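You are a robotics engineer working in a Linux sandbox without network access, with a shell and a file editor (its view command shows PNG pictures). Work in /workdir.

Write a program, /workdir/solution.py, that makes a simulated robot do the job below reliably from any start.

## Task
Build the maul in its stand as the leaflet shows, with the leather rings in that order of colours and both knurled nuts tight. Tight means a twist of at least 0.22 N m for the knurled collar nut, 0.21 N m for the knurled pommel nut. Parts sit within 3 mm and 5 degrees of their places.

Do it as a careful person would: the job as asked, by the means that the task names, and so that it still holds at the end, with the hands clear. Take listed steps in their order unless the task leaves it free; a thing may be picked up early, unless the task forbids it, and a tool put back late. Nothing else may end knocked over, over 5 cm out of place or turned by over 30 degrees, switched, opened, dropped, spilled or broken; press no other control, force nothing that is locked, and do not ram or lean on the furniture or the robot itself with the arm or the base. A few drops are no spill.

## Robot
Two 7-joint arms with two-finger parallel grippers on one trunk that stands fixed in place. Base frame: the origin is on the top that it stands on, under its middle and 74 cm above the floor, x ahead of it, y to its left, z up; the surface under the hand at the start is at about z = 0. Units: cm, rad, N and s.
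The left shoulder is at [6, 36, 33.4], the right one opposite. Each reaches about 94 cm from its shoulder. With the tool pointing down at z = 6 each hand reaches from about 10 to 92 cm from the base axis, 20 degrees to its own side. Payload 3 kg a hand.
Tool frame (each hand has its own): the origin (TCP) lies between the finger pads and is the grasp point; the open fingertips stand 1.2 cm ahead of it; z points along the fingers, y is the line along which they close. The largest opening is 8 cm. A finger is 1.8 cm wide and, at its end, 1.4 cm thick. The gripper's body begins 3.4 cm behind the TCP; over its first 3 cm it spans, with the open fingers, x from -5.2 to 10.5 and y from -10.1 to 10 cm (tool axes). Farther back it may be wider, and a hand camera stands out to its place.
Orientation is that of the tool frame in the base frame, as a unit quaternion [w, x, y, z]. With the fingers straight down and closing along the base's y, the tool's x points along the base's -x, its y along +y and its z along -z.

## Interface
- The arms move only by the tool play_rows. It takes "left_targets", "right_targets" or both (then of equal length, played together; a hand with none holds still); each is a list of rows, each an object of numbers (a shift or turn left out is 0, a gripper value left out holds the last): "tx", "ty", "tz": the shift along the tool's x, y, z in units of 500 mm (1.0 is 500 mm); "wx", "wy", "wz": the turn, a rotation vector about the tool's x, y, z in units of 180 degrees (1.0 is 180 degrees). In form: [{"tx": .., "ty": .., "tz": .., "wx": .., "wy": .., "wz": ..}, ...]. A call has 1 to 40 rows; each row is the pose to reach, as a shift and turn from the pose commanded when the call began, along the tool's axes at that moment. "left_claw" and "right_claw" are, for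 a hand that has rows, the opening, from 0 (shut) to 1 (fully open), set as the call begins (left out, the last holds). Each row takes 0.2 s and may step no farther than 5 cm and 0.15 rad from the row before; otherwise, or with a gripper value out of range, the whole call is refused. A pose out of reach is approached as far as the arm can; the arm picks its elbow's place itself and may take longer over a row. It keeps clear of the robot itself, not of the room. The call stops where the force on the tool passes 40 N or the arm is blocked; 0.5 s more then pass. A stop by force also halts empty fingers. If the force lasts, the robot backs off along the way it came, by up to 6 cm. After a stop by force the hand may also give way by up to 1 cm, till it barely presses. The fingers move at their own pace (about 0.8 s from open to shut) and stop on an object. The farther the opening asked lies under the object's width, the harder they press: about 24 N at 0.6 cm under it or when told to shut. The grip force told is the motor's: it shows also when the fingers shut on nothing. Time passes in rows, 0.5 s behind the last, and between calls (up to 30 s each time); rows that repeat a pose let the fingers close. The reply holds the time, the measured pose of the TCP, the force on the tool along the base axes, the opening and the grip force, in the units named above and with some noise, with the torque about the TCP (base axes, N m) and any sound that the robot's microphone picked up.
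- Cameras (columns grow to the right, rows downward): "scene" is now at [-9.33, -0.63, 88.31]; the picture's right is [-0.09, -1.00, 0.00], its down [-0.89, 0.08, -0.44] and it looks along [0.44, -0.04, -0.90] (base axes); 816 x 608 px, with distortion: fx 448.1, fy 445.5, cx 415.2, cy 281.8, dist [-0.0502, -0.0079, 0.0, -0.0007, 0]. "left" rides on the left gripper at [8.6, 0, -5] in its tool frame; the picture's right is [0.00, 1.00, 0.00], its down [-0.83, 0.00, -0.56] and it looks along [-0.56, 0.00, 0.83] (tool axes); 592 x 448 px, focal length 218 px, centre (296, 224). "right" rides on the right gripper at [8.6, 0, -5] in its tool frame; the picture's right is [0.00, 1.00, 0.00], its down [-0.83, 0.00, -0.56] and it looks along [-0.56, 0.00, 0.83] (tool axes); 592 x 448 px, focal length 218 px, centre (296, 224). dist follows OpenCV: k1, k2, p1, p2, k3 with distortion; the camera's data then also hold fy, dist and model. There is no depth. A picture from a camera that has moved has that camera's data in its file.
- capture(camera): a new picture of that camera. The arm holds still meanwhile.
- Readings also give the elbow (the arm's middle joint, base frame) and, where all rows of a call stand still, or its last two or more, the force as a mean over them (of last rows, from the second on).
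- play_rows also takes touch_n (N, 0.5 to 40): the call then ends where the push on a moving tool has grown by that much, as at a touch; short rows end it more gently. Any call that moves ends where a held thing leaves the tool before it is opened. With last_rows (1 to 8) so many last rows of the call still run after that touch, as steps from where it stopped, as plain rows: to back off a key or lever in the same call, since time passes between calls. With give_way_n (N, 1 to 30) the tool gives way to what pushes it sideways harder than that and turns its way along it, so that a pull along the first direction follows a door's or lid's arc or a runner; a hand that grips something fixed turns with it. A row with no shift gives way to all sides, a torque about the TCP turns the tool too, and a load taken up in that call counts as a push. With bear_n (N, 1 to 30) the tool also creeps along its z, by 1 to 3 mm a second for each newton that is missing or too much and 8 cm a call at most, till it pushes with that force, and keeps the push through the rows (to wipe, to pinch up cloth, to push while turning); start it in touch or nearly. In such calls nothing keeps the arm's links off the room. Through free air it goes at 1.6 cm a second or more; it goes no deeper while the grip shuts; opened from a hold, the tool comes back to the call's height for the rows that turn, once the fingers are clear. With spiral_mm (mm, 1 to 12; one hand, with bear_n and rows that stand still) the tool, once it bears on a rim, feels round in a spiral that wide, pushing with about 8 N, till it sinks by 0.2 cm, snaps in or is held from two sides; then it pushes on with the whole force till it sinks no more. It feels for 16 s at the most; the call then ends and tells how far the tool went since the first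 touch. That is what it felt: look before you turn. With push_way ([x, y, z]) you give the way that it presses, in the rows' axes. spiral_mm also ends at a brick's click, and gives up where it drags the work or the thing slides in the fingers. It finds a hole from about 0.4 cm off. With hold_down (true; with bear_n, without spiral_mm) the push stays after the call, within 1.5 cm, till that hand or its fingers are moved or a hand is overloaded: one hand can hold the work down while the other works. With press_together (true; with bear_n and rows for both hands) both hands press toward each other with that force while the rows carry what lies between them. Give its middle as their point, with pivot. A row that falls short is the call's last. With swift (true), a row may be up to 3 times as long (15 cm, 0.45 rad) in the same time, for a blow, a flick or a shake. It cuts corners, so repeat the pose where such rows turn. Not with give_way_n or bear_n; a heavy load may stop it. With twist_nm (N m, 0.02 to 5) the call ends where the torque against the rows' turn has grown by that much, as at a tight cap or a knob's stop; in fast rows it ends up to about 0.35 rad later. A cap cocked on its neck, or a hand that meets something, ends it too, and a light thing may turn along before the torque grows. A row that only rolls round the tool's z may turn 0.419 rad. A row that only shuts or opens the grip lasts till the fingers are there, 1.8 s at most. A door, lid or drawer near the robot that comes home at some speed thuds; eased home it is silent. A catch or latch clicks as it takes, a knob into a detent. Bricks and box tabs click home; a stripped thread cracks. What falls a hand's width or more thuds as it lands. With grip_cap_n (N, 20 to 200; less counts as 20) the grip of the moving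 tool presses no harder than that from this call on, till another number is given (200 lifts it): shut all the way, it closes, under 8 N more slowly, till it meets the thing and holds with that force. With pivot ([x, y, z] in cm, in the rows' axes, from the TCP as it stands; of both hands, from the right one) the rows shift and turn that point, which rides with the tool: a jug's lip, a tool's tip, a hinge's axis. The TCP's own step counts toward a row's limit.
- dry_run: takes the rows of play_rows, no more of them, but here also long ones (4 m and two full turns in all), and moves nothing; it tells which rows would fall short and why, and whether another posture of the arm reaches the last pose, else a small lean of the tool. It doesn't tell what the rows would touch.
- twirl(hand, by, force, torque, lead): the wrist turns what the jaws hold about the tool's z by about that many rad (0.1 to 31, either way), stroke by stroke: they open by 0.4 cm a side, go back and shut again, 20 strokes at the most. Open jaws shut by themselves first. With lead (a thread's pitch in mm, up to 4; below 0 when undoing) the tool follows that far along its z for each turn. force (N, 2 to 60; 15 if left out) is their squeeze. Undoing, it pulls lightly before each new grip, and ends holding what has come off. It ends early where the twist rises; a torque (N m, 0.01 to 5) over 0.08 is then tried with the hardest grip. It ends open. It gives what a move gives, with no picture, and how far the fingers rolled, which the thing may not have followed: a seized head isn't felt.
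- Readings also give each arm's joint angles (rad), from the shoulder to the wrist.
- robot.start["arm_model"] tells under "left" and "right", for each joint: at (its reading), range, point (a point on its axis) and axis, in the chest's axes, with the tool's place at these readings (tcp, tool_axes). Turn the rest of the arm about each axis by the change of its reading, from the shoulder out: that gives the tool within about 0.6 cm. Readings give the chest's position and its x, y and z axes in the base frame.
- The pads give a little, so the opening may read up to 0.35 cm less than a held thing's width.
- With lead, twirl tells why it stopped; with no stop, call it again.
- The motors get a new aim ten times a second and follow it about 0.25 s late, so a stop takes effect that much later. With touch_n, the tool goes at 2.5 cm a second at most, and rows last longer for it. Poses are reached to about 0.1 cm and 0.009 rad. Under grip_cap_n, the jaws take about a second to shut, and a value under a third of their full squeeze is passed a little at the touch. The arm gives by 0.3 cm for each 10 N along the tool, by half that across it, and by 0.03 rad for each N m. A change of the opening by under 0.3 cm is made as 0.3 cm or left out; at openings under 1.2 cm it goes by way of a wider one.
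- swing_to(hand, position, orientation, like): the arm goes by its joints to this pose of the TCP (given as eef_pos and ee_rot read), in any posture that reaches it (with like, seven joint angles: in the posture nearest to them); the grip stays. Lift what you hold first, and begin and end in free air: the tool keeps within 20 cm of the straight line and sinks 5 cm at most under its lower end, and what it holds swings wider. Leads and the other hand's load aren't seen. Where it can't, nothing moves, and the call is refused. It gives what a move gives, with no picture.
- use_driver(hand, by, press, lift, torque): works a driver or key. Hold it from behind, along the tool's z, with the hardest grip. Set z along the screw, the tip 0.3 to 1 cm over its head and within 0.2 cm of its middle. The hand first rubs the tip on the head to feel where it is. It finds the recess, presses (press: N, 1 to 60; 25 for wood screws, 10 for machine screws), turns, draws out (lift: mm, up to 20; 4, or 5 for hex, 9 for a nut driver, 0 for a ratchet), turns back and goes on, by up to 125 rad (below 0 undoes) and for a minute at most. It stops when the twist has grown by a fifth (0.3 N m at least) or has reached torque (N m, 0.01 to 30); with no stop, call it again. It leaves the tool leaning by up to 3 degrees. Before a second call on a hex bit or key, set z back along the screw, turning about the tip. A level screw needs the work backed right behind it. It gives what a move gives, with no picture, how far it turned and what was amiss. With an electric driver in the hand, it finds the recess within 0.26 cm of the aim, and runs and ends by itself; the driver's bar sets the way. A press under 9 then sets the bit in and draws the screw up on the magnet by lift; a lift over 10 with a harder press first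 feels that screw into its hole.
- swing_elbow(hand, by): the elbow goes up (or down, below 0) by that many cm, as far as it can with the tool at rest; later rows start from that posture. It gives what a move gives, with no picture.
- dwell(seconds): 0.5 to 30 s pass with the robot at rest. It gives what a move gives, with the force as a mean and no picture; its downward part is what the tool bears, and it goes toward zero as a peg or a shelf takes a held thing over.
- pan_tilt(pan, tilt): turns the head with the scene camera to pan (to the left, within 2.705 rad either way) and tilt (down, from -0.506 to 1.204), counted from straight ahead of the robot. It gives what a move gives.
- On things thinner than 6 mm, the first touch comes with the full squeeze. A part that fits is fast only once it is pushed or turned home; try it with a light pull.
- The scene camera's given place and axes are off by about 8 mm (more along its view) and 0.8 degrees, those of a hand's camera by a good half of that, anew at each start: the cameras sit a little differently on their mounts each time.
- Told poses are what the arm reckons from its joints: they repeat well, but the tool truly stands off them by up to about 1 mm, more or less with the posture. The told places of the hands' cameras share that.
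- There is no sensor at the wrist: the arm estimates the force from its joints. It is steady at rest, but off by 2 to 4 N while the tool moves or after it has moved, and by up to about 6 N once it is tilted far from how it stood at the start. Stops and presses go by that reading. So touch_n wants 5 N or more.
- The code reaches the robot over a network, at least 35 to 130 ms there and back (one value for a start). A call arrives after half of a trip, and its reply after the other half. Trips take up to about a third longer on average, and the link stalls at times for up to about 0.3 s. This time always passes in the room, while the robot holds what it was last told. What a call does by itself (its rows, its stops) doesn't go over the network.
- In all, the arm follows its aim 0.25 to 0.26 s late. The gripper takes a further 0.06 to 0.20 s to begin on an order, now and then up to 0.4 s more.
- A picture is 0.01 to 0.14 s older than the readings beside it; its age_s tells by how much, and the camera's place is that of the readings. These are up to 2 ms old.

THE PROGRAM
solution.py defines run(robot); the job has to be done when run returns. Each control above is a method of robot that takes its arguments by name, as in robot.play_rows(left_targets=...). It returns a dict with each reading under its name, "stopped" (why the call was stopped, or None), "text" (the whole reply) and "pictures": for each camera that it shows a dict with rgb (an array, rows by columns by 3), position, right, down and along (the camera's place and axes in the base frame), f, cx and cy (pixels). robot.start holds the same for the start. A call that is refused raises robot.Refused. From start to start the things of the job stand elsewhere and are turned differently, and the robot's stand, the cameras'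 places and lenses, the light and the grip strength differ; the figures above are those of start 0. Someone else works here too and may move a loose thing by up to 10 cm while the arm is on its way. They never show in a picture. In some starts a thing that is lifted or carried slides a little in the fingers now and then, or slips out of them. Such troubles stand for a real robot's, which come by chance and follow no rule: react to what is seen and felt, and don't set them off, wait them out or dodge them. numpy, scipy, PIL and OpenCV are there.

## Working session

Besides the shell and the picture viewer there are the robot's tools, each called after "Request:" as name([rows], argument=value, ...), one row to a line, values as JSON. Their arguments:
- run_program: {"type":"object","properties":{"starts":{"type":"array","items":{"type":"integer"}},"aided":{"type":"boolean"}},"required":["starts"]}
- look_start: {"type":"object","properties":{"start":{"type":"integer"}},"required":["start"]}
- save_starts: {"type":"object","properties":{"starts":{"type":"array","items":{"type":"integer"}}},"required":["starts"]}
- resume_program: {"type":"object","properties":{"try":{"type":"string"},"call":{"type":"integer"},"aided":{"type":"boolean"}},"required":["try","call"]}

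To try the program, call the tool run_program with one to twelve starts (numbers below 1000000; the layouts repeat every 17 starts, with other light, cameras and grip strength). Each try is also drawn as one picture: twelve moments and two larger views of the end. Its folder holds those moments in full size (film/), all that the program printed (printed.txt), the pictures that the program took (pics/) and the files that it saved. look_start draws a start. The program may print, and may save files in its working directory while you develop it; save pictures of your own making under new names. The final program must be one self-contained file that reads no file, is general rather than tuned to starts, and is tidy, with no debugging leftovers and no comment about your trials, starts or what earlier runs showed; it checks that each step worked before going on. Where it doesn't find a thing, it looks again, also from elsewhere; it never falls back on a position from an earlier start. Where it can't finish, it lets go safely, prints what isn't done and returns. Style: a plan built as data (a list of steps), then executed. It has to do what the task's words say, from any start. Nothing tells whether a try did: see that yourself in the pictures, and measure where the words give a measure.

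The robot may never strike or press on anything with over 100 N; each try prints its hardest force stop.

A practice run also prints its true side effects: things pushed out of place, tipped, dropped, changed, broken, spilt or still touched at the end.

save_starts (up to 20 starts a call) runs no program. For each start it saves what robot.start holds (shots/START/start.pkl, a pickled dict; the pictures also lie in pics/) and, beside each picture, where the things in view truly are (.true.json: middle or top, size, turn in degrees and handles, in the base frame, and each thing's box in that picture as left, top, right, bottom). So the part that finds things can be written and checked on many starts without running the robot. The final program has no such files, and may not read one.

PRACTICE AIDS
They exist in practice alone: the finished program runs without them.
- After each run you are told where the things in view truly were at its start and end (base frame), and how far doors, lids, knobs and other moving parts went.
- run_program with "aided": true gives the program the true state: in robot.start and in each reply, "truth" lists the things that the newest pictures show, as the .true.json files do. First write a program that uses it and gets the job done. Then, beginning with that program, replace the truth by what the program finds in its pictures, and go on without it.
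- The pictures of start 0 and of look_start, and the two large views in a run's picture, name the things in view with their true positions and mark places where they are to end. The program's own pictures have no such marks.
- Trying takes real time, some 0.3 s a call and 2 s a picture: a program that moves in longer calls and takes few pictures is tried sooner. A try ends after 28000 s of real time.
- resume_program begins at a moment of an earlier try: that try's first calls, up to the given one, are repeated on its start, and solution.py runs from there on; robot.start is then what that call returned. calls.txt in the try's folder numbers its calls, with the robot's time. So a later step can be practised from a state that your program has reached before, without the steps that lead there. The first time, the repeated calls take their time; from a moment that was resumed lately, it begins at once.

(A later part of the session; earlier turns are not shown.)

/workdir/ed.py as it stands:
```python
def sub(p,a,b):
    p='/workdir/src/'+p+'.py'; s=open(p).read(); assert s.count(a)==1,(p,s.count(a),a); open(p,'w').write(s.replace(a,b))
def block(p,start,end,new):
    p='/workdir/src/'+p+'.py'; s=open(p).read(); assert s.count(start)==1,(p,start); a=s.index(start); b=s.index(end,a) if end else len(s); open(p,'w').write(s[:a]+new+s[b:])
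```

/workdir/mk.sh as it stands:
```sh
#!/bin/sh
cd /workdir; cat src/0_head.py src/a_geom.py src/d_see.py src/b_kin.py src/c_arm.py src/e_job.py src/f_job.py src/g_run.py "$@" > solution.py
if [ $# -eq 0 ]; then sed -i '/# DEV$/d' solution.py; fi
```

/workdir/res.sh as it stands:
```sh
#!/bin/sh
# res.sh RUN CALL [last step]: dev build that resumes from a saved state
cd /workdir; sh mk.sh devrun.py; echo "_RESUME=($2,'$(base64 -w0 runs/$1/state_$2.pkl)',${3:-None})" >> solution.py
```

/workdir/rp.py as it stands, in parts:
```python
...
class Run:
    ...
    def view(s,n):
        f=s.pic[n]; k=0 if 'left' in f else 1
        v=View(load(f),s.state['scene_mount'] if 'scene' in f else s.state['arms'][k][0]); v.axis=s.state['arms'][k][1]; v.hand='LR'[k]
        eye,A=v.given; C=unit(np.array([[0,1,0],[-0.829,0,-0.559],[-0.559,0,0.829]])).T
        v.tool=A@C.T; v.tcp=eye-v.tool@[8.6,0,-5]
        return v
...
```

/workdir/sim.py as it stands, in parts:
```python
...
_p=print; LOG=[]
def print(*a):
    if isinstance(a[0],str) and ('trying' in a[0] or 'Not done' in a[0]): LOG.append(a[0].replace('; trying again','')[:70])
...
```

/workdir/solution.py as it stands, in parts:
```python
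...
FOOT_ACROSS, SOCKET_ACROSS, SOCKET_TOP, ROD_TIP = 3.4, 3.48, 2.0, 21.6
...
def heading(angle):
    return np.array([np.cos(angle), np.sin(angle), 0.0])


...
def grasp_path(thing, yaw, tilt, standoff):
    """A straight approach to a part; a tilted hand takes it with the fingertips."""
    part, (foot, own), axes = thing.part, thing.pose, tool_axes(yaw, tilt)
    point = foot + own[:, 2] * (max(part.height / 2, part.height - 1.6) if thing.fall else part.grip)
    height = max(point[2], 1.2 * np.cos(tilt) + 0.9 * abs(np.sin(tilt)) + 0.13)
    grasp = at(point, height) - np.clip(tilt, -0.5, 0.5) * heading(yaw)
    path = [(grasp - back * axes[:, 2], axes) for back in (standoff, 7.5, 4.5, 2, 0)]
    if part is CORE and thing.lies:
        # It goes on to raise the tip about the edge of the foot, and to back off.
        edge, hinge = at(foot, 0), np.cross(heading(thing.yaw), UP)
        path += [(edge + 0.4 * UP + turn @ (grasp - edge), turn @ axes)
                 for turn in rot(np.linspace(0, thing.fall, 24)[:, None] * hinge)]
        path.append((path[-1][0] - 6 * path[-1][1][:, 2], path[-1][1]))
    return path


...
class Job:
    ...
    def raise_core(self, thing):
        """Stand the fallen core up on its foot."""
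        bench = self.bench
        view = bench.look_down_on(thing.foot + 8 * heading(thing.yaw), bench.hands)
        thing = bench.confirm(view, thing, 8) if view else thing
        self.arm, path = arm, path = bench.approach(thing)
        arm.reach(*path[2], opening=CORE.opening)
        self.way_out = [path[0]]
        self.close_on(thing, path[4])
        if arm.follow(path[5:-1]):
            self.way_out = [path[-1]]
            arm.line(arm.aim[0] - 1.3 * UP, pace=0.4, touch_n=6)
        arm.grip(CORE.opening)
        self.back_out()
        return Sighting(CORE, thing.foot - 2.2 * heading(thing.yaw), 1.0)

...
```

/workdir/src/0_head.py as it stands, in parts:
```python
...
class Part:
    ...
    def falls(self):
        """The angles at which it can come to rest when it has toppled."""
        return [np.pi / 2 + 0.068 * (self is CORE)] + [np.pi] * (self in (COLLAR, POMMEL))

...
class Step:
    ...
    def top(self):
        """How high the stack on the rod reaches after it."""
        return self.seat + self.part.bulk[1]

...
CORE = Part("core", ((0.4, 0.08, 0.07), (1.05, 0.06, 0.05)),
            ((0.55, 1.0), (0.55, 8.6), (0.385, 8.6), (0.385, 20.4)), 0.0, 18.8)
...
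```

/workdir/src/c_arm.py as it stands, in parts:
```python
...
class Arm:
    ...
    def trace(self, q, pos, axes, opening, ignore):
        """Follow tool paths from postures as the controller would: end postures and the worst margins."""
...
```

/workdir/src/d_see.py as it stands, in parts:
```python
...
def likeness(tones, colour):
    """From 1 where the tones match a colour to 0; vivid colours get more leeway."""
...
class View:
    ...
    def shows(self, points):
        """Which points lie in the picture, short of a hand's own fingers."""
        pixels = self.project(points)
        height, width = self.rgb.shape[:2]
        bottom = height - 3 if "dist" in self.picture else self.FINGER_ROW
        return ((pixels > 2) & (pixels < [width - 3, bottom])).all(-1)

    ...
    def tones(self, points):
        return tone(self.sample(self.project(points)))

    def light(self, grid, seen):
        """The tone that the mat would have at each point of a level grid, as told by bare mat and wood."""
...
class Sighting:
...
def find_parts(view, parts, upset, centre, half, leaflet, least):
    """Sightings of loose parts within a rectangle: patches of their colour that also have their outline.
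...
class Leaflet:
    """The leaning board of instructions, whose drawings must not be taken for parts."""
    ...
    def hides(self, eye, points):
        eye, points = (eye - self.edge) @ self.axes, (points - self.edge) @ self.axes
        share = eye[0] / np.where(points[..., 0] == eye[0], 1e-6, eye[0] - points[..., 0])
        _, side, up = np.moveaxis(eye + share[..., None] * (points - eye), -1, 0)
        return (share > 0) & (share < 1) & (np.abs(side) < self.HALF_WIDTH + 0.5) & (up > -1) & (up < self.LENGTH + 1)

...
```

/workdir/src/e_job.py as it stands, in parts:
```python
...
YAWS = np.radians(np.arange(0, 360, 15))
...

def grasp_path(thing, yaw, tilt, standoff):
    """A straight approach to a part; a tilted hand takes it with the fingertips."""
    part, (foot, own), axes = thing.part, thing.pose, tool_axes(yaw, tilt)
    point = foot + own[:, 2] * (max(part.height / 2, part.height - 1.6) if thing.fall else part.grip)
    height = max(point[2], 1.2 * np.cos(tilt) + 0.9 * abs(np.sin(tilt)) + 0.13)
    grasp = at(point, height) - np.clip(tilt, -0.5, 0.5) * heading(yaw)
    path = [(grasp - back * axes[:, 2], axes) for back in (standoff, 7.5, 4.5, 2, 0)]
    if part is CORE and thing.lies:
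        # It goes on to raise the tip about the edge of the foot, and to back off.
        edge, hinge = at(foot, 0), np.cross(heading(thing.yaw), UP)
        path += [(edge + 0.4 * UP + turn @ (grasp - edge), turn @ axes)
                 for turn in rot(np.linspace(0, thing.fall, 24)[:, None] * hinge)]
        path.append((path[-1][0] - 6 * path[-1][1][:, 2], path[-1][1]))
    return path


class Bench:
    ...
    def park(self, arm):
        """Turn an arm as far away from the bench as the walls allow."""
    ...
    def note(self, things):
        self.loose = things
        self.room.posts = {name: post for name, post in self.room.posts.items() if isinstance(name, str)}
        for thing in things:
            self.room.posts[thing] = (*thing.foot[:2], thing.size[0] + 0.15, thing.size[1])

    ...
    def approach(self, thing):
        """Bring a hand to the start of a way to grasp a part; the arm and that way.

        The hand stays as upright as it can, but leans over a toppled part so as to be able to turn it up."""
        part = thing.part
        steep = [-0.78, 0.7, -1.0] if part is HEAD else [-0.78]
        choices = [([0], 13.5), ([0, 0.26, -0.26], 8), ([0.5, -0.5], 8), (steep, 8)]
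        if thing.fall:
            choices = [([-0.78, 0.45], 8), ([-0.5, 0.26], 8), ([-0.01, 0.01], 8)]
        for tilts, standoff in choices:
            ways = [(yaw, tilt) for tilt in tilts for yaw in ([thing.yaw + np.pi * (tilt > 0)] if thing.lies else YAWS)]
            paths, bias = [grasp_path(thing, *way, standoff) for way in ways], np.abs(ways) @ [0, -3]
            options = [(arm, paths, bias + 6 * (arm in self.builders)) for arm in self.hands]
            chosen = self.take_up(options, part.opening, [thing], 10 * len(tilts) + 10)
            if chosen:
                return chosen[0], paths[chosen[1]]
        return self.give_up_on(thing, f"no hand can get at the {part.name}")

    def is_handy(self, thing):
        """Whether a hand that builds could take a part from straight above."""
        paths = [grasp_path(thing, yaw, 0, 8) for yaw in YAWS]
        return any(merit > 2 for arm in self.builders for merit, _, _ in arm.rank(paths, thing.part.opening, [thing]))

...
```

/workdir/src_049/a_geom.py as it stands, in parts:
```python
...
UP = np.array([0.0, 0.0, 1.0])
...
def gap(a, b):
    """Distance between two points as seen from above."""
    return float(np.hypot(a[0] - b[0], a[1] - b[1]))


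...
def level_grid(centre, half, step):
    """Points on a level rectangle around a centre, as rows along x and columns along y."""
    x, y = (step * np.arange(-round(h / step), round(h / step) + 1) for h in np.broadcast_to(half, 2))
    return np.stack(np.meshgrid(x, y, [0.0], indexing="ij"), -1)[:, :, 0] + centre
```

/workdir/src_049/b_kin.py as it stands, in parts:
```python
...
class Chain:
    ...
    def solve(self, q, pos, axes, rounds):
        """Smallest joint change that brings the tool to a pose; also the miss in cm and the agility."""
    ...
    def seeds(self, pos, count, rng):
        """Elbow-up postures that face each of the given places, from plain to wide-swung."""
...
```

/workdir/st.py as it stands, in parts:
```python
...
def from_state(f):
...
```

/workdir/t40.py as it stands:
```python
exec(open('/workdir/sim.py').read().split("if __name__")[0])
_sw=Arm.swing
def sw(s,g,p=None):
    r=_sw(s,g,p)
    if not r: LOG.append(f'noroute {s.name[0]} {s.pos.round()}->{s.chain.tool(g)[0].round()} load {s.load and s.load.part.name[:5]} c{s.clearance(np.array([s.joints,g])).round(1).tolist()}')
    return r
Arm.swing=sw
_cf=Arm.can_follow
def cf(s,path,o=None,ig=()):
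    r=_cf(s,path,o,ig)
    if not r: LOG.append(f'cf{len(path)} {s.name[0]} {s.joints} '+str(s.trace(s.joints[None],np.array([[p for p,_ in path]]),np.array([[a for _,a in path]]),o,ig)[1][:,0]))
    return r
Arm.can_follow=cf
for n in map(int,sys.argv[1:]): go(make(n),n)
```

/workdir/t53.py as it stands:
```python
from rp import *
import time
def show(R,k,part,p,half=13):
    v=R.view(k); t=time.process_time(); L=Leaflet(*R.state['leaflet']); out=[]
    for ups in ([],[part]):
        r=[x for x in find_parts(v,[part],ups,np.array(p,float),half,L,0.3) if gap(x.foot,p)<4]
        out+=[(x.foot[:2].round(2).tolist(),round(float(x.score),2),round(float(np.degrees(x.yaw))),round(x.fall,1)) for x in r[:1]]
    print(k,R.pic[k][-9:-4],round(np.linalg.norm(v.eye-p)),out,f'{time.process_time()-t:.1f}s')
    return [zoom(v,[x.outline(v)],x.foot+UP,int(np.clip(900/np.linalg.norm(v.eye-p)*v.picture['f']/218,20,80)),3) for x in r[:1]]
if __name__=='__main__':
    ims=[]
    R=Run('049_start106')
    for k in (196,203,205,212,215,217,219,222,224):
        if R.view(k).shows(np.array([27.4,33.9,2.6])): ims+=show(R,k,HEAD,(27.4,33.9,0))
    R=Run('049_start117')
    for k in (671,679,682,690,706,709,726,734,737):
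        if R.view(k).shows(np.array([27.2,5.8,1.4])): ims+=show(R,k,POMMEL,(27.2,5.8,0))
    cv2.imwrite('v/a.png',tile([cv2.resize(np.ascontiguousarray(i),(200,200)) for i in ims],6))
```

```bash
cd /workdir; cut -c1-250 runs/054_start53/log.txt | head -24; cat st.py; cat t56.py | head -3; ls t*.py | tr '\n' ' '
```

```text
#71 ODD [('maul core', [35.8, -11.3, 1.1], 94)]
#71 find_parts []
#76 find_parts []
#78 find_parts []
#86 find_parts []
#96 find_parts []
#98 find_parts [('core', [29.8, -3.5], 0.73, 5.37, 1.6)]
#100 find_parts [('core', [29.8, -3.5], 0.7, 5.38, 1.6)]
#100 sharpen core [29.8  -3.51  0.  ] 308.1 0.7 fall 1.64 TRUE [35.8, -11.3, 1.1] yaw 128.0 tilt 94 z [-1.3, 3.5]
no hand can get at the core; trying again
#105 find_parts []
#110 find_parts []
#112 find_parts []
#121 find_parts []
#130 find_parts []
#132 find_parts [('core', [29.8, -3.5], 0.72, 5.37, 1.6)]
#134 find_parts [('core', [29.8, -3.5], 0.69, 5.38, 1.6)]
#137 find_parts []
#139 find_parts [('core', [48.0, -9.4], 0.55, 1.44, 1.6)]
#141 find_parts []
the core is not where it was seen; trying again
#147 find_parts []
#152 find_parts []
#154 find_parts []
exec(open('/workdir/sim.py').read().split("if __name__")[0])
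PN={p.name:p for p in PARTS}
def from_state(f):
    d=pickle.load(open(f,'rb')); R=Fake(17); R.start={**d['model'],**d['readings']}; R.r=dict(R.start)
    R.ch={h:Chain(R.start['arm_model'][h],np.array(R.start['chest position']),np.array(R.start['chest axes'])) for h in('left','right')}
    job=Job(R); b=job.bench
    b.scene_mount,b.stand,b.leaflet,b.wanted=d['scene_mount'],d['stand'],Leaflet(*d['leaflet']),[PN[n] for n in d['wanted']]
    b.room.posts,b.room.solids=d['posts'],d['solids']; b.note([Sighting(PN[n],f,s,y,*r) for n,f,s,y,*r in d['loose']])
    b.stack_top=d.get('top',0); b.builders=[a for a in b.arms if a.name in d['builders']]
    for a,v in zip(b.arms,d['arms']): a.mount,a.axis,a.parking=v
    return job,b
from t53 import *
R=Run('043_start53'); L=Leaflet(*R.state['leaflet']); ims=[]
for k in [k for k in R.pic if 95<=k<175]:
t1.py t10.py t11.py t12.py t13.py t14.py t15.py t16.py t17.py t18.py t19.py t2.py t20.py t21.py t22.py t23.py t24.py t25.py t26.py t27.py t28.py t29.py t3.py t30.py t31.py t32.py t33.py t34.py t35.py t36.py t37.py t38.py t39.py t4.py t40.py t41.py t5.py t50.py t51.py t52.py t53.py t54.py t55.py t56.py t57.py t58.py t6.py t7.py t8.py t9.py tmpview.py 
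```

View /workdir/runs/054_start53/film.png

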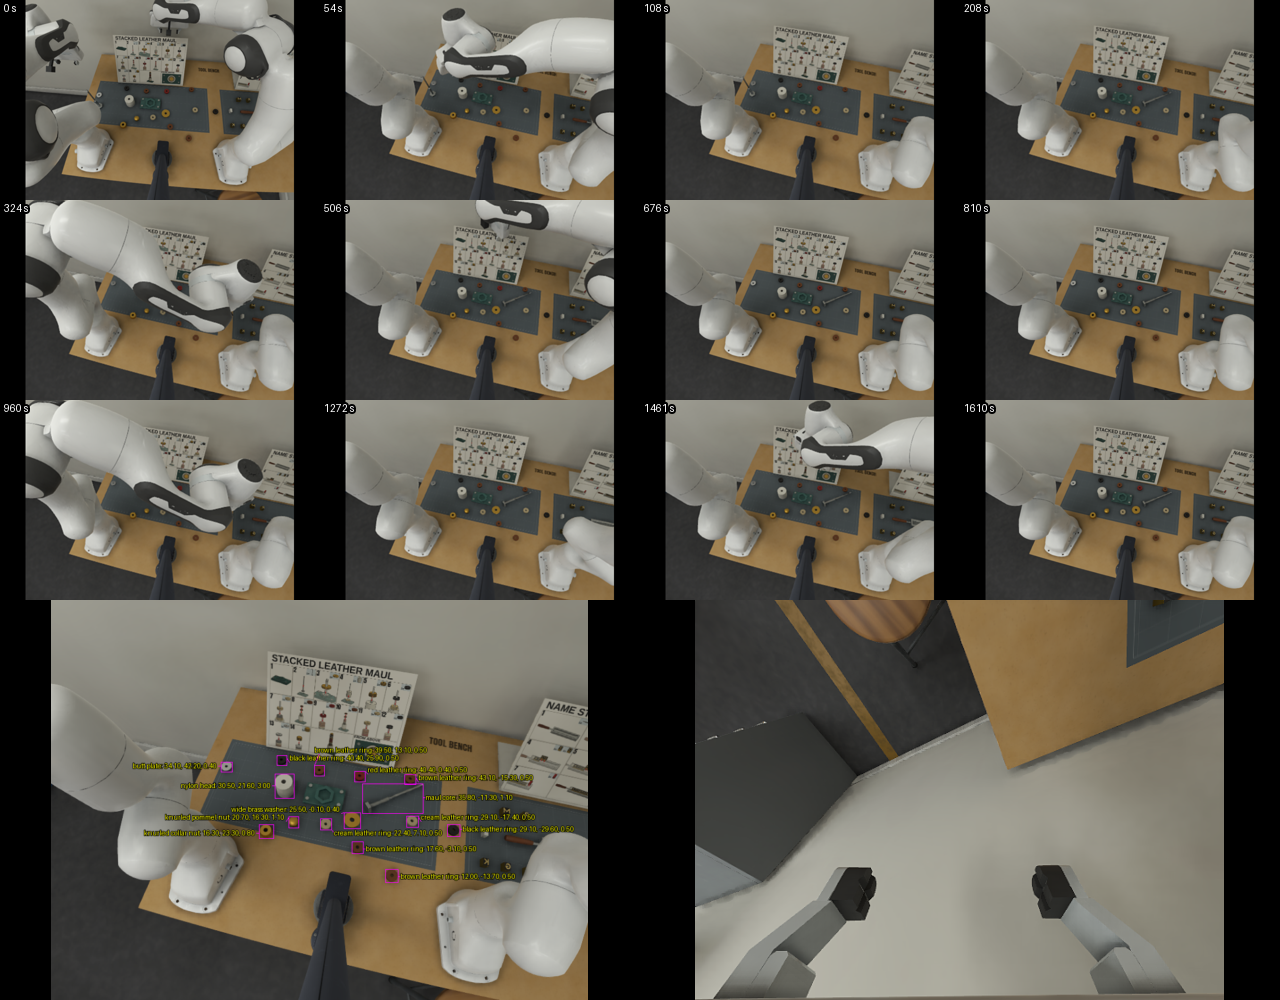

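```bash
cd /workdir && head -30 sim.py | cut -c1-200; cat > t59.py <<'E'
from st import *
job,b=from_state('runs/043_start53/state_69.pkl')
b.note([t for t in b.loose if t.part is not CORE])
th=Sighting(CORE,np.array([29.8,-3.51,0]),1,np.radians(308.1),CORE.falls[0]); b.note(b.loose+[th])
for a in b.arms: b.park(a)
for tilt in (-1.0,-0.78,-0.5,-0.3,-0.01,0.01,0.26,0.45,0.7):
    yaw=th.yaw+np.pi*(tilt>0); p=grasp_path(th,yaw,tilt,8)
    print('tilt',tilt,'grasp',p[4][0],'end',p[-2][0],'z',p[-2][1][:,2])
    for a in b.arms:
        pos=np.array([[x for x,_ in p]]); ax=np.array([[x for _,x in p]])
        q=a.chain.seeds(pos[:,-1],60,a.rng); q,miss,_=a.chain.solve(q,pos[[0]*60,-1],ax[[0]*60,-1],30); q=q[miss<.05]
        if not len(q): print('  ',a.name,'no ik'); continue
        n=[0]*len(q); q,w=a.trace(q,pos[n,::-1],ax[n,::-1],3.5,[th]); i=np.argmax(np.minimum(np.minimum(w[0],w[1]),10*w[2]))
        print('  ',a.name,len(q),w[:,i])
E
python3 t59.py
```

```text
"""kinematic stand-in for the whole plan: true vision, no physics"""
exec(open('/workdir/fake.py').read())
for f in ('f_job','g_run'): exec(open(f'/workdir/src/{f}.py').read())
import os
_p=print; LOG=[]
def print(*a):
    if isinstance(a[0],str) and ('trying' in a[0] or 'Not done' in a[0]): LOG.append(a[0].replace('; trying again','')[:70])
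class V: eye=np.array([0,0,50.])
Arm.look=lambda s:V
find_held=lambda v,p,f,A,*a:(f,A)
find_axis=lambda v,o,ax:ax
sits_at=lambda *a:True
GAP=[0]
def find_gap(v,n,s):
    GAP[0]^=1; return 0.2*GAP[0]
Job.holds=lambda s,p:True
Bench.confirm=lambda s,v,t,h:t
Bench.survey=lambda s,*a:None
Arm.moment=property(lambda s:np.array([0,0,0.5*(s.width<1)]))
Fake.twirl=lambda s,**a:dict(s.r,stopped='twist',text='')
_lower=Job.lower
def lower(s,t,low,f):
    h=_lower(s,t,0 if low<0 else low,f); return h
Job.lower=lower
_app=Bench.approach
def app(s,t):
    arm,path=_app(s,t); tl=np.arccos(np.clip(-path[0][1][2,2],-1,1))
    if tl>0.1 or arm not in s.builders: LOG.append(f'<{t.part.name[:5]} {t.foot[:2].round()} {arm.name[0]} {tl:.1f}>')
    return arm,path
Bench.approach=app
```

```bash
cd /workdir && cat > t60.py <<'E'
from t53 import *
R=Run('043_start53'); L=Leaflet(*R.state['leaflet']); v=R.view(100); st=R.state['stand']
_ex=examine
def ex(v,p,f,fall):
    r=_ex(v,p,f,fall)
    if p is CORE and fall: print('   seed',f,[(x.foot[:2].round(1).tolist(),round(float(x.score),2),round(np.degrees(x.yaw))) for x in r[:1]])
    return r
find_parts.__globals__['examine']=ex
r=find_parts(v,dict.fromkeys(ALL),[CORE],st+[-1,-3,0],(38,46),L,0.55)
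print([(x.part.name[:5],x.foot[:2].round(1).tolist(),round(float(x.score),2),round(x.fall,1)) for x in r])
E
python3 t60.py
```

```text
   seed [33.66 41.77  0.  ] [([33.6, 41.6], 0.45, 15)]
   seed [28.66 52.52  0.  ] [([27.5, 51.0], 0.3, 354)]
   seed [ 29.66 -39.48   0.  ] [([29.3, -38.5], 0.44, 273)]
   seed [29.41 21.02  0.  ] [([30.0, 19.6], 0.47, 259)]
   seed [34.41 50.77  0.  ] [([33.4, 51.1], 0.4, 191)]
   seed [ 5.41 28.02  0.  ] [([6.6, 27.4], 0.37, 320)]
   seed [44.66 30.52  0.  ] [([44.4, 29.8], 0.49, 273)]
   seed [67.91 42.02  0.  ] [([67.4, 40.9], 0.27, 353)]
   seed [ 67.91 -34.23   0.  ] [([68.1, -34.7], 0.27, 92)]
[('black', [40.4, 25.9], 0.88, 0.0), ('brass', [25.4, -0.1], 0.86, 0.0), ('nylon', [30.4, 21.6], 0.86, 0.0), ('brown', [42.9, -15.3], 0.86, 0.0), ('brown', [11.7, -13.5], 0.86, 0.0), ('colla', [16.4, 23.4], 0.85, 0.0), ('black', [28.9, -29.6], 0.84, 0.0), ('butt ', [34.2, 42.1], 0.84, 0.0), ('red l', [40.3, 0.4], 0.84, 0.0), ('brown', [39.5, 13.1], 0.83, 0.0), ('cream', [22.4, 7.1], 0.82, 0.0), ('cream', [28.9, -17.3], 0.8, 0.0), ('brown', [17.5, -3.1], 0.77, 0.0), ('pomme', [20.7, 16.4], 0.71, 0.0)]
```

```bash
cd /workdir && sed -i 's/print(/_p(/g' t59.py && python3 t59.py; cat > t60.py <<'E'
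from t53 import *
R=Run('043_start53'); L=Leaflet(*R.state['leaflet']); v=R.view(100); st=R.state['stand']
grid=level_grid(st+[-1,-3,0],(38,46),.25); light=v.light(grid,v.shows(grid)&~L.hides(v.eye,grid)); distance=np.linalg.norm(level_grid(0,5,.25),axis=2)
tops=grid+1.7*UP; seen=v.shows(tops)&~L.hides(v.eye,tops); lk=likeness(v.tones(tops)-light,CORE.colour)*seen
for radius in (1.7,1.2,0.9):
    inside, around = distance < radius, (distance > 1.7 + 0.8) & (distance < 1.7 + 1.8)
    patch=cv2.filter2D(lk,-1,np.float32(inside/inside.sum()-.7*around/around.sum()))
    peaks=sorted(map(tuple,np.argwhere((patch==maximum_filter(patch,13))&(patch>.12)&seen)),key=lambda c:-patch[c])
    print(radius,len(peaks),[(i,round(float(patch[c]),2),grid[c][:2].round(1).tolist()) for i,c in enumerate(peaks) if gap(grid[c],(29.8,-3.5))<3])
E
python3 t60.py
```

```text
1.7 57 [(39, 0.37, [31.2, -4.7])]
1.2 70 [(27, 0.55, [30.9, -4.2])]
0.9 76 [(17, 0.71, [30.7, -4.0])]Traceback (most recent call last):
  File "/workdir/t59.py", line 8, in <module>
    _p('tilt',tilt,'grasp',p[4][0],'end',p[-2][0],'z',p[-2][1][:,2])
    ^^
NameError: name '_p' is not defined. Did you mean: 'np'?
```

```bash
cd /workdir && sed -i '1a from builtins import print as _p' t59.py && python3 t59.py
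```

```text
tilt -1.0 grasp [ 41.37 -18.27   1.54] end [27.74 -0.88 19.51] z [ 0.37 -0.47 -0.8 ]
   left 2 [-50.   -50.     0.07   0.  ]
   right 57 [-3.11 13.76 -0.3   0.24]
tilt -0.78 grasp [ 41.37 -18.27   1.62] end [27.69 -0.82 19.5 ] z [ 0.47 -0.6  -0.65]
   left 6 [-50.   -50.    -1.99   0.09]
   right 55 [-0.82  8.54 -0.22  0.33]
tilt -0.5 grasp [ 41.37 -18.27   1.61] end [27.69 -0.82 19.5 ] z [ 0.56 -0.71 -0.42]
   left no ik
   right 57 [-3.11  4.23 -0.34  0.19]
tilt -0.3 grasp [ 41.25 -18.11   1.54] end [27.74 -0.89 19.31] z [ 0.6  -0.77 -0.23]
   left no ik
   right 54 [-0.85  1.47 -0.57  0.93]
tilt -0.01 grasp [ 41.07 -17.89   1.34] end [27.88 -1.06 19.03] z [ 0.62 -0.79  0.06]
   left no ik
   right 53 [-0.97  0.95 -0.34  0.92]
tilt 0.01 grasp [ 41.07 -17.89   1.34] end [27.88 -1.06 19.03] z [ 0.62 -0.79  0.06]
   left no ik
   right 59 [-0.97  0.96  0.31  0.21]
tilt 0.26 grasp [ 41.23 -18.08   1.52] end [27.76 -0.91 19.27] z [ 0.61 -0.77 -0.19]
   left no ik
   right 60 [-0.86  1.27  0.28  0.2 ]
tilt 0.45 grasp [ 41.34 -18.23   1.6 ] end [27.7  -0.83 19.45] z [ 0.57 -0.73 -0.37]
   left no ik
   right 60 [-0.82  3.64  0.28  0.27]
tilt 0.7 grasp [ 41.37 -18.27   1.63] end [27.68 -0.81 19.5 ] z [ 0.5  -0.63 -0.59]
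   left 16 [-50.   -50.     0.05   0.  ]
   right 60 [-0.86  7.09  0.27  0.25]
```

```bash
cd /workdir && grep -h "slipped\|slid in" runs/*/printed.txt | sed 's/^#[0-9]* //' | sort | uniq -c | sort -rn; grep -l "core has slipped" runs/*/printed.txt; grep -h "slipped" runs/04[0-9]*/printed.txt -c | sort | uniq -c; for f in $(grep -l "slipped" runs/04[0-9]*/printed.txt); do echo $f $(grep slipped $f | sed 's/ has slipped.*//; s/the //' | tr '\n' ','); done
```

```text
      5 the pommel nut has slid in the fingers; trying again
      4 the core has slipped out of the fingers; trying again
      4 the brass washer has slipped out of the fingers; trying again
      2 the pommel nut has slipped out of the fingers; trying again
      2 the nylon head has slipped out of the fingers; trying again
      1 the cream leather ring has slid in the fingers; trying again
      1 the collar nut has slipped out of the fingers; trying again
      1 the butt plate has slipped out of the fingers; trying again
      1 the brown leather ring has slipped out of the fingers; trying again
      1 the black leather ring has slipped out of the fingers; trying again
runs/046_start82/printed.txt
runs/049_start117/printed.txt
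runs/049_start118/printed.txt
     35 0
      9 1
      2 2
      1 3
runs/041_start3/printed.txt #83 brass washer,#162 collar nut,
runs/041_start5/printed.txt #80 brass washer,
runs/043_start55/printed.txt #337 black leather ring,
runs/043_start63/printed.txt #160 nylon head,
runs/043_start66/printed.txt #110 brass washer,
runs/046_start75/printed.txt #550 pommel nut,
runs/046_start78/printed.txt #609 butt plate,
runs/046_start82/printed.txt #116 core,
runs/049_start106/printed.txt #190 nylon head,
runs/049_start107/printed.txt #81 pommel nut,
runs/049_start117/printed.txt #82 core,#455 brown leather ring,
runs/049_start118/printed.txt #148 core,#168 core,#239 brass washer,
```

```bash
cd /workdir && for r in 046_start82 049_start117 049_start118; do echo == $r; grep -B3 -A3 "core has slipped" runs/$r/log.txt | cut -c1-220; done
```

```text
== 046_start82
#110 sharpen core [37.95 21.44  0.  ] 15.9 0.72 TRUE [37.9, 21.5, 10.2] yaw 16.0 tilt 0 z [0.0, 20.4]
#115 find_held core foot [37.95 21.43  0.  ] intool [ 0.03  0.01 18.83] lean [-0.  0.] yaw 15.9 TRUE [38.0, 21.5, 10.2] yaw 16.0 tilt 0 z [0.0, 20.5]
#116 196.2 play_ r [37.99, 21.38, 28.5] F [-0.2, -1.3, 0.8] w 0.0 stopped in row 4 (right hand): the held thing left the tool; the commanded pose is now the measured one
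the core has slipped out of the fingers; trying again
#131 sharpen core [37.95 21.48  0.  ] 14.3 0.77 TRUE [37.9, 21.5, 10.2] yaw 15.0 tilt 0 z [0.0, 20.4]
#134 sharpen core [37.96 21.48  0.  ] 14.0 0.7 TRUE [37.9, 21.5, 10.2] yaw 15.0 tilt 0 z [0.0, 20.4]
#139 find_held core foot [37.96 21.46 -0.  ] intool [-0.05  0.02 18.82] lean [ 0.2 -0.1] yaw 14.1 TRUE [37.9, 21.5, 10.2] yaw 15.0 tilt 0 z [0.0, 20.4]
== 049_start117
#76 sharpen core [51.25 42.66  0.  ] 16.8 0.82 
#81 find_held core foot [51.25 42.68  0.  ] intool [-0.1  -0.01 18.8 ] lean [ 0.1 -0.1] yaw 17.0 
#82 145.4 play_ l [51.33, 42.64, 29.39] F [-1.0, 0.4, -0.8] w 0.0 stopped in row 5 (left hand): the held thing left the tool; the commanded pose is now the measured one
the core has slipped out of the fingers; trying again
#91 sharpen core [51.41 42.71  0.  ] 13.9 0.8 
#94 sharpen core [51.38 42.76  0.  ] 15.5 0.75 
#99 find_held core foot [51.34 42.8  -0.  ] intool [ 0.04 -0.02 18.75] lean [-0.2 -0.1] yaw 15.4 
== 049_start118
#142 sharpen core [19.02 72.39  0.  ] -1.1 0.75 
#147 find_held core foot [19.01 72.42 -0.  ] intool [ 0.04 -0.04 18.85] lean [-0.2  0.2] yaw -1.0 
#148 217.1 play_ l [18.94, 72.39, 27.73] F [0.4, 0.2, -0.4] w 0.0 stopped in row 4 (left hand): the held thing left the tool; the commanded pose is now the measured one
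the core has slipped out of the fingers; trying again
#159 sharpen core [19.06 72.35  0.  ] -4.2 0.71 
#162 sharpen core [19.05 72.36  0.  ] -3.5 0.73 
#167 find_held core foot [19.09 72.34  0.  ] intool [ 0.01 -0.02 18.77] lean [-0.1 -0.1] yaw -3.4 
#168 243.2 play_ l [19.04, 72.29, 32.25] F [2.2, -2.1, 0.4] w 0.0 heard: thud stopped in row 6 (left hand): the held thing left the tool; the commanded pose is now the measured one
the core has slipped out of the fingers; trying again
#179 sharpen core [19.18 72.4   0.  ] 50.7 0.73 
#182 sharpen core [19.21 72.44  0.  ] 49.8 0.74 
#187 find_held core foot [19.19 72.44 -0.  ] intool [ 0.02 -0.06 18.81] lean [-0.   0.1] yaw 49.8 
```

```bash
cd /workdir && cat > e1.py <<'E'
from ed import *
f='e_job'
sub(f,'''def grasp_path(thing, yaw, tilt, standoff):
    """A straight approach to a part; a tilted hand takes it with the fingertips."""''','''def grasp_path(thing, standoff, yaw, tilt=0.0, inset=1.6):
    """A straight approach to a part; a tilted hand takes it with the fingertips, a toppled part inset from its top."""''')
sub(f,"part.height - 1.6) if thing.fall","part.height - inset) if thing.fall")
sub(f,'''        for tilts, standoff in choices:
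            ways = [(yaw, tilt) for tilt in tilts for yaw in ([thing.yaw + np.pi * (tilt > 0)] if thing.lies else YAWS)]
            paths, bias = [grasp_path(thing, *way, standoff) for way in ways], np.abs(ways) @ [0, -3]
''','''        insets = (1.6, 4.6, 7.6) if part is CORE and thing.lies else [1.6]
        for tilts, standoff in choices:
            ways = [(yaw, tilt, inset) for tilt in tilts for inset in insets
                    for yaw in ([thing.yaw + np.pi * (tilt > 0)] if thing.lies else YAWS)]
            paths, bias = [grasp_path(thing, standoff, *way) for way in ways], np.abs(ways) @ [0, -3, -0.1]
''')
sub(f,"grasp_path(thing, yaw, 0, 8)","grasp_path(thing, 8, yaw)")
E
python3 e1.py; grep -n "grasp_path\|approach(" *.py | grep -v "^solution\|^e1" | cut -c1-160; cat > t59.py <<'E'
from st import *
from builtins import print as _p
job,b=from_state('runs/043_start53/state_69.pkl')
b.note([t for t in b.loose if t.part is not CORE])
th=Sighting(CORE,np.array([29.8,-3.51,0]),1,np.radians(308.1),CORE.falls[0]); b.note(b.loose+[th])
arm,path=b.approach(th); _p(arm.name,path[4][0],path[4][1][:,2],path[-2][0])
E
python3 t59.py
```

```text
t34.py:22:P=grasp_paths(HEAD,th.foot,tilts,8)
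t39.py:8:        P=grasp_paths(th.part,th.foot,[tilt],8)[y//15]; p,A=P[0]; w=rotvec(A0.T@A); q=q0[None]
t51.py:13:b.approach(t)
t59.py:8:    yaw=th.yaw+np.pi*(tilt>0); p=grasp_path(th,yaw,tilt,8)
right [ 37.65 -13.52   1.6 ] [-0.27  0.34 -0.9 ] [27.95 -1.15 13.48]
```

```bash
cd /workdir && sh res.sh 043_start53 69 3; echo "_UPSET=[CORE]" >> solution.py
```

```text
(no output)
```

Request:
resume_program(try="043_start53", call=100, aided=true)

```text
start 53: the program ran to its end; ended at 327 s after 74 calls; force stops 0; side effects: none; picture: runs/055_start53/film.png
truly, at the start (base frame, cm): maul core middle [26.7, 39.9, 10.2], turned -15.0 degrees; wide brass washer middle [25.5, -0.1, 0.4], turned -118.0 degrees; nylon head middle [30.5, 21.6, 3.0], turned -114.0 degrees; black leather ring middle [40.4, 25.9, 0.5], turned 13.0 degrees; cream leather ring middle [29.1, -17.4, 0.5], turned -88.0 degrees; brown leather ring middle [12.0, -13.7, 0.5], turned 45.0 degrees; brown leather ring middle [17.6, -3.1, 0.5], turned -153.0 degrees; red leather ring middle [40.4, 0.4, 0.5], turned 32.0 degrees; brown leather ring middle [43.1, -15.3, 0.5], turned 157.0 degrees; brown leather ring middle [39.5, 13.1, 0.5], turned -128.0 degrees; cream leather ring middle [22.4, 7.1, 0.5], turned 166.0 degrees; black leather ring middle [29.1, -29.6, 0.5], turned 63.0 degrees; butt plate middle [34.1, 42.2, 0.4], turned -151.0 degrees; knurled collar nut middle [16.3, 23.3, 0.8], turned 23.0 degrees; knurled pommel nut middle [20.7, 16.3, 1.1], turned 161.0 degrees; maul leaflet middle [54.5, 11.6, 13.3], turned -89.0 degrees
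truly, at the end (base frame, cm): maul core middle [31.0, 9.5, 11.4], turned -30.0 degrees; wide brass washer middle [25.5, -0.1, 0.4], turned -118.0 degrees; nylon head middle [30.5, 21.6, 3.0], turned -114.0 degrees; black leather ring middle [40.4, 25.9, 0.5], turned 13.0 degrees; cream leather ring middle [29.1, -17.4, 0.5], turned -88.0 degrees; brown leather ring middle [12.0, -13.7, 0.5], turned 45.0 degrees; brown leather ring middle [17.6, -3.1, 0.5], turned -153.0 degrees; red leather ring middle [40.4, 0.4, 0.5], turned 32.0 degrees; brown leather ring middle [43.1, -15.3, 0.5], turned 157.0 degrees; brown leather ring middle [39.5, 13.1, 0.5], turned -128.0 degrees; cream leather ring middle [22.4, 7.1, 0.5], turned 166.0 degrees; black leather ring middle [29.1, -29.6, 0.5], turned 63.0 degrees; butt plate middle [34.1, 42.2, 0.4], turned -151.0 degrees; knurled collar nut middle [16.3, 23.3, 0.8], turned 23.0 degrees; knurled pommel nut middle [20.7, 16.3, 1.1], turned 161.0 degrees
#113 the core is not where it was seen; trying again
#142 The maul is built.
cpu 43 calls 143
```

```bash
cd /workdir && cut -c1-230 runs/055_start53/log.txt | tail -22
```

```text
#78 find_parts []
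#86 find_parts []
#96 find_parts []
#98 find_parts [('core', [29.8, -3.5], 0.74, 5.37, 1.6)]
#100 find_parts [('core', [29.8, -3.5], 0.69, 5.38, 1.6)]
#100 sharpen core [29.8 -3.5  0. ] 308.1 0.69 fall 1.64 TRUE [35.8, -11.3, 1.1] yaw 128.0 tilt 94 z [-1.3, 3.5]
#107 282.6 play_ r [27.96, -1.07, 13.12] F [-1.0, -2.7, 0.1] w 0.73 stopped in row 4 (right hand): the force on the tool changed by as much as was asked; the commanded pose now lies on the row's line, as far along as the tool got
#113 find_parts [('core', [29.6, -3.3], 0.73, 0.17, 0.0)]
the core is not where it was seen; trying again
#118 find_parts [('core', [29.6, -3.2], 0.74, 0.17, 0.0)]
#118 sharpen core [29.63 -3.23  0.  ] 10.3 0.74 fall 0.0 TRUE [29.7, -3.4, 10.2] yaw -49.0 tilt 0 z [0.0, 20.4]
#121 find_parts [('core', [29.7, -3.2], 0.68, 0.17, 0.0)]
#121 sharpen core [29.69 -3.25  0.  ] 11.6 0.68 fall 0.0 TRUE [29.7, -3.4, 10.2] yaw -49.0 tilt 0 z [0.0, 20.4]
#126 find_held core foot [29.69 -3.3   0.  ] intool [ 0.06 -0.01 18.88] lean [-0.1  0.1] yaw 11.5 TRUE [29.7, -3.4, 10.2] yaw -49.0 tilt 0 z [0.0, 20.4]
#130 find_held core foot [30.99  9.63 10.88] intool [ 0.01 -0.02 18.92] lean [0.1 0.1] yaw 29.7 TRUE [31.0, 9.5, 21.1] yaw -30.0 tilt 0 z [10.9, 31.4]
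#130 find_axis [-0.03 -0.03  0.  ]
#132 find_held core foot [30.93  9.6   2.97] intool [-0.    0.   18.88] lean [0.1 0.1] yaw 30.2 TRUE [31.0, 9.5, 13.2] yaw -30.0 tilt 0 z [3.0, 23.4]
#134 313.1 play_ r [30.95, 9.64, 20.1] F [0.3, -1.0, -1.0] w 0.76 stopped in row 9 (right hand): the force on the tool changed by as much as was asked; the commanded pose now lies on the row's line, as far along as the tool got
sits 0.040000000000000036 1.4820696277618408
#137 sits_at core 1.2 True TRUE [31.0, 9.5, 11.4] yaw -30.0 tilt 0 z [1.2, 21.6]
#137 STATE done 3
The maul is built.
```

```bash
cd /workdir && cat > e1.py <<'E'
from ed import *
sub('e_job',"(edge + 0.4 * UP + turn @ (grasp - edge), turn @ axes)","(edge + turn @ (grasp - edge), turn @ axes)")
sub('f_job',"thing.foot - 2.2 * heading(thing.yaw)","thing.foot - FOOT_ACROSS / 2 * heading(thing.yaw)")
E
python3 e1.py; sh res.sh 043_start53 69 3; echo "_UPSET=[CORE]" >> solution.py
```

```text
(no output)
```

Request:
resume_program(try="043_start53", call=100, aided=true)

```text
start 53: the program ran to its end; ended at 331 s after 69 calls; force stops 0; side effects: none; picture: runs/056_start53/film.png
truly, at the start (base frame, cm): maul core middle [26.7, 39.9, 10.2], turned -15.0 degrees; wide brass washer middle [25.5, -0.1, 0.4], turned -118.0 degrees; nylon head middle [30.5, 21.6, 3.0], turned -114.0 degrees; black leather ring middle [40.4, 25.9, 0.5], turned 13.0 degrees; cream leather ring middle [29.1, -17.4, 0.5], turned -88.0 degrees; brown leather ring middle [12.0, -13.7, 0.5], turned 45.0 degrees; brown leather ring middle [17.6, -3.1, 0.5], turned -153.0 degrees; red leather ring middle [40.4, 0.4, 0.5], turned 32.0 degrees; brown leather ring middle [43.1, -15.3, 0.5], turned 157.0 degrees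; brown leather ring middle [39.5, 13.1, 0.5], turned -128.0 degrees; cream leather ring middle [22.4, 7.1, 0.5], turned 166.0 degrees; black leather ring middle [29.1, -29.6, 0.5], turned 63.0 degrees; butt plate middle [34.1, 42.2, 0.4], turned -151.0 degrees; knurled collar nut middle [16.3, 23.3, 0.8], turned 23.0 degrees; knurled pommel nut middle [20.7, 16.3, 1.1], turned 161.0 degrees; maul leaflet middle [54.5, 11.6, 13.3], turned -89.0 degrees
truly, at the end (base frame, cm): maul core middle [31.0, 9.5, 11.4], turned -30.0 degrees; wide brass washer middle [25.4, 0.0, 0.4], turned -118.0 degrees; nylon head middle [30.5, 21.6, 3.0], turned -114.0 degrees; black leather ring middle [40.4, 25.9, 0.5], turned 13.0 degrees; cream leather ring middle [29.1, -17.4, 0.5], turned -88.0 degrees; brown leather ring middle [12.0, -13.7, 0.5], turned 45.0 degrees; brown leather ring middle [17.6, -3.1, 0.5], turned -153.0 degrees; red leather ring middle [40.4, 0.4, 0.5], turned 32.0 degrees; brown leather ring middle [43.1, -15.3, 0.5], turned 157.0 degrees; brown leather ring middle [39.5, 13.1, 0.5], turned -128.0 degrees; cream leather ring middle [22.4, 7.1, 0.5], turned 166.0 degrees; black leather ring middle [29.1, -29.6, 0.5], turned 63.0 degrees; butt plate middle [34.1, 42.2, 0.4], turned -151.0 degrees; knurled collar nut middle [16.3, 23.3, 0.8], turned 23.0 degrees; knurled pommel nut middle [20.7, 16.3, 1.1], turned 161.0 degrees
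#137 The maul is built.
cpu 52 calls 138
```

```bash
cd /workdir && cut -c1-230 runs/056_start53/log.txt | tail -16 | head -9
```

```text
#100 find_parts [('core', [29.8, -3.5], 0.67, 5.38, 1.6)]
#100 sharpen core [29.75 -3.52  0.  ] 308.2 0.67 fall 1.64 TRUE [35.8, -11.3, 1.1] yaw 128.0 tilt 94 z [-1.3, 3.5]
#107 290.4 play_ r [27.88, -1.14, 13.1] F [-1.4, -3.6, -1.8] w 0.73 stopped in row 3 (right hand): the force on the tool changed by as much as was asked; the commanded pose now lies on the row's line, as far along as the tool got
#113 find_parts [('core', [28.9, -2.2], 0.76, 0.17, 0.0)]
#113 sharpen core [28.87 -2.22  0.  ] 12.0 0.76 fall 0.0 TRUE [28.9, -2.4, 10.2] yaw -49.0 tilt 0 z [0.0, 20.4]
#116 find_parts [('core', [28.9, -2.2], 0.69, 0.17, 0.0)]
#116 sharpen core [28.89 -2.25  0.  ] 11.6 0.69 fall 0.0 TRUE [28.9, -2.4, 10.2] yaw -49.0 tilt 0 z [0.0, 20.4]
#121 find_held core foot [28.89 -2.29  0.  ] intool [ 0.11 -0.02 18.79] lean [-0.1  0.2] yaw 11.7 TRUE [28.9, -2.4, 10.2] yaw -49.0 tilt 0 z [0.0, 20.4]
#125 find_held core foot [30.93  9.59 10.95] intool [ 0.03 -0.   18.79] lean [0.1 0.2] yaw 30.0 TRUE [31.0, 9.4, 21.2] yaw -30.0 tilt 0 z [11.0, 31.4]
```

```bash
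cd /workdir && cat simall.sh; sh mk.sh; awk 'length>120{print FILENAME": "FNR": "length}' solution.py; python3 -m pyflakes solution.py 2>&1 | head; wc -l solution.py; (timeout 560 sh simall.sh 2>&1 | cut -c1-200 | tail -20)
```

```text
export OMP_NUM_THREADS=1 OPENBLAS_NUM_THREADS=1; (python3 t40.py 0 1 2 3 4 5 6 7 8 9 > v/s1.txt 2>&1 &  python3 t40.py 10 11 12 13 14 15 16 > v/s2.txt 2>&1; wait); cat v/s1.txt v/s2.txt | cut -c1-520
python3.13: No module named pyflakes
1696 solution.py
0 | rl | 16s
1 | rl | 15s
2 | rl | 25s | <core [27. 40.] r 0.3> | <butt  [34. 42.] r 0.3>
3 | rl | 17s
4 | rl | 18s
5 | rl | 18s
6 | rl | 17s
7 | rl | 15s
8 | rl | 17s
9 | rl | 24s | <nylon [22. 38.] r 0.3> | noroute l [-18.  89.  42.]->[ -1. -17.   9.] load None c[[26.0, 2.7], [43.0, 5.2]] | <brown [ -1. -17.] l 0.3>
10 | rl | 24s | <nylon [14. 26.] r 0.3> | <black [12. -7.] l 0.3>
11 | rl | 27s | <brown [37. 19.] r 0.3> | <cream [18. 28.] r 0.3>
12 | rl | 18s | <pomme [22. 42.] l 0.3>
13 | rl | 18s
14 | rl | 30s | <core [24. 37.] r 0.3> | <black [ 51. -19.] l 0.3> | <red l [9. 2.] l 0.5>
15 | rl | 20s | <pomme [24. 39.] r 0.3>
16 | l | 26s | <core [25. 53.] l 0.3> | <nylon [11. 64.] l 0.3> | <red l [19. 48.] l 0.3> | <brown [30. 28.] r 0.0> | <black [14. 19.] r 0.0>
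```

```bash
cd /workdir && rm -rf src_057 && cp -r src src_057 && sh mk.sh devrun.py
```

```text
(no output)
```

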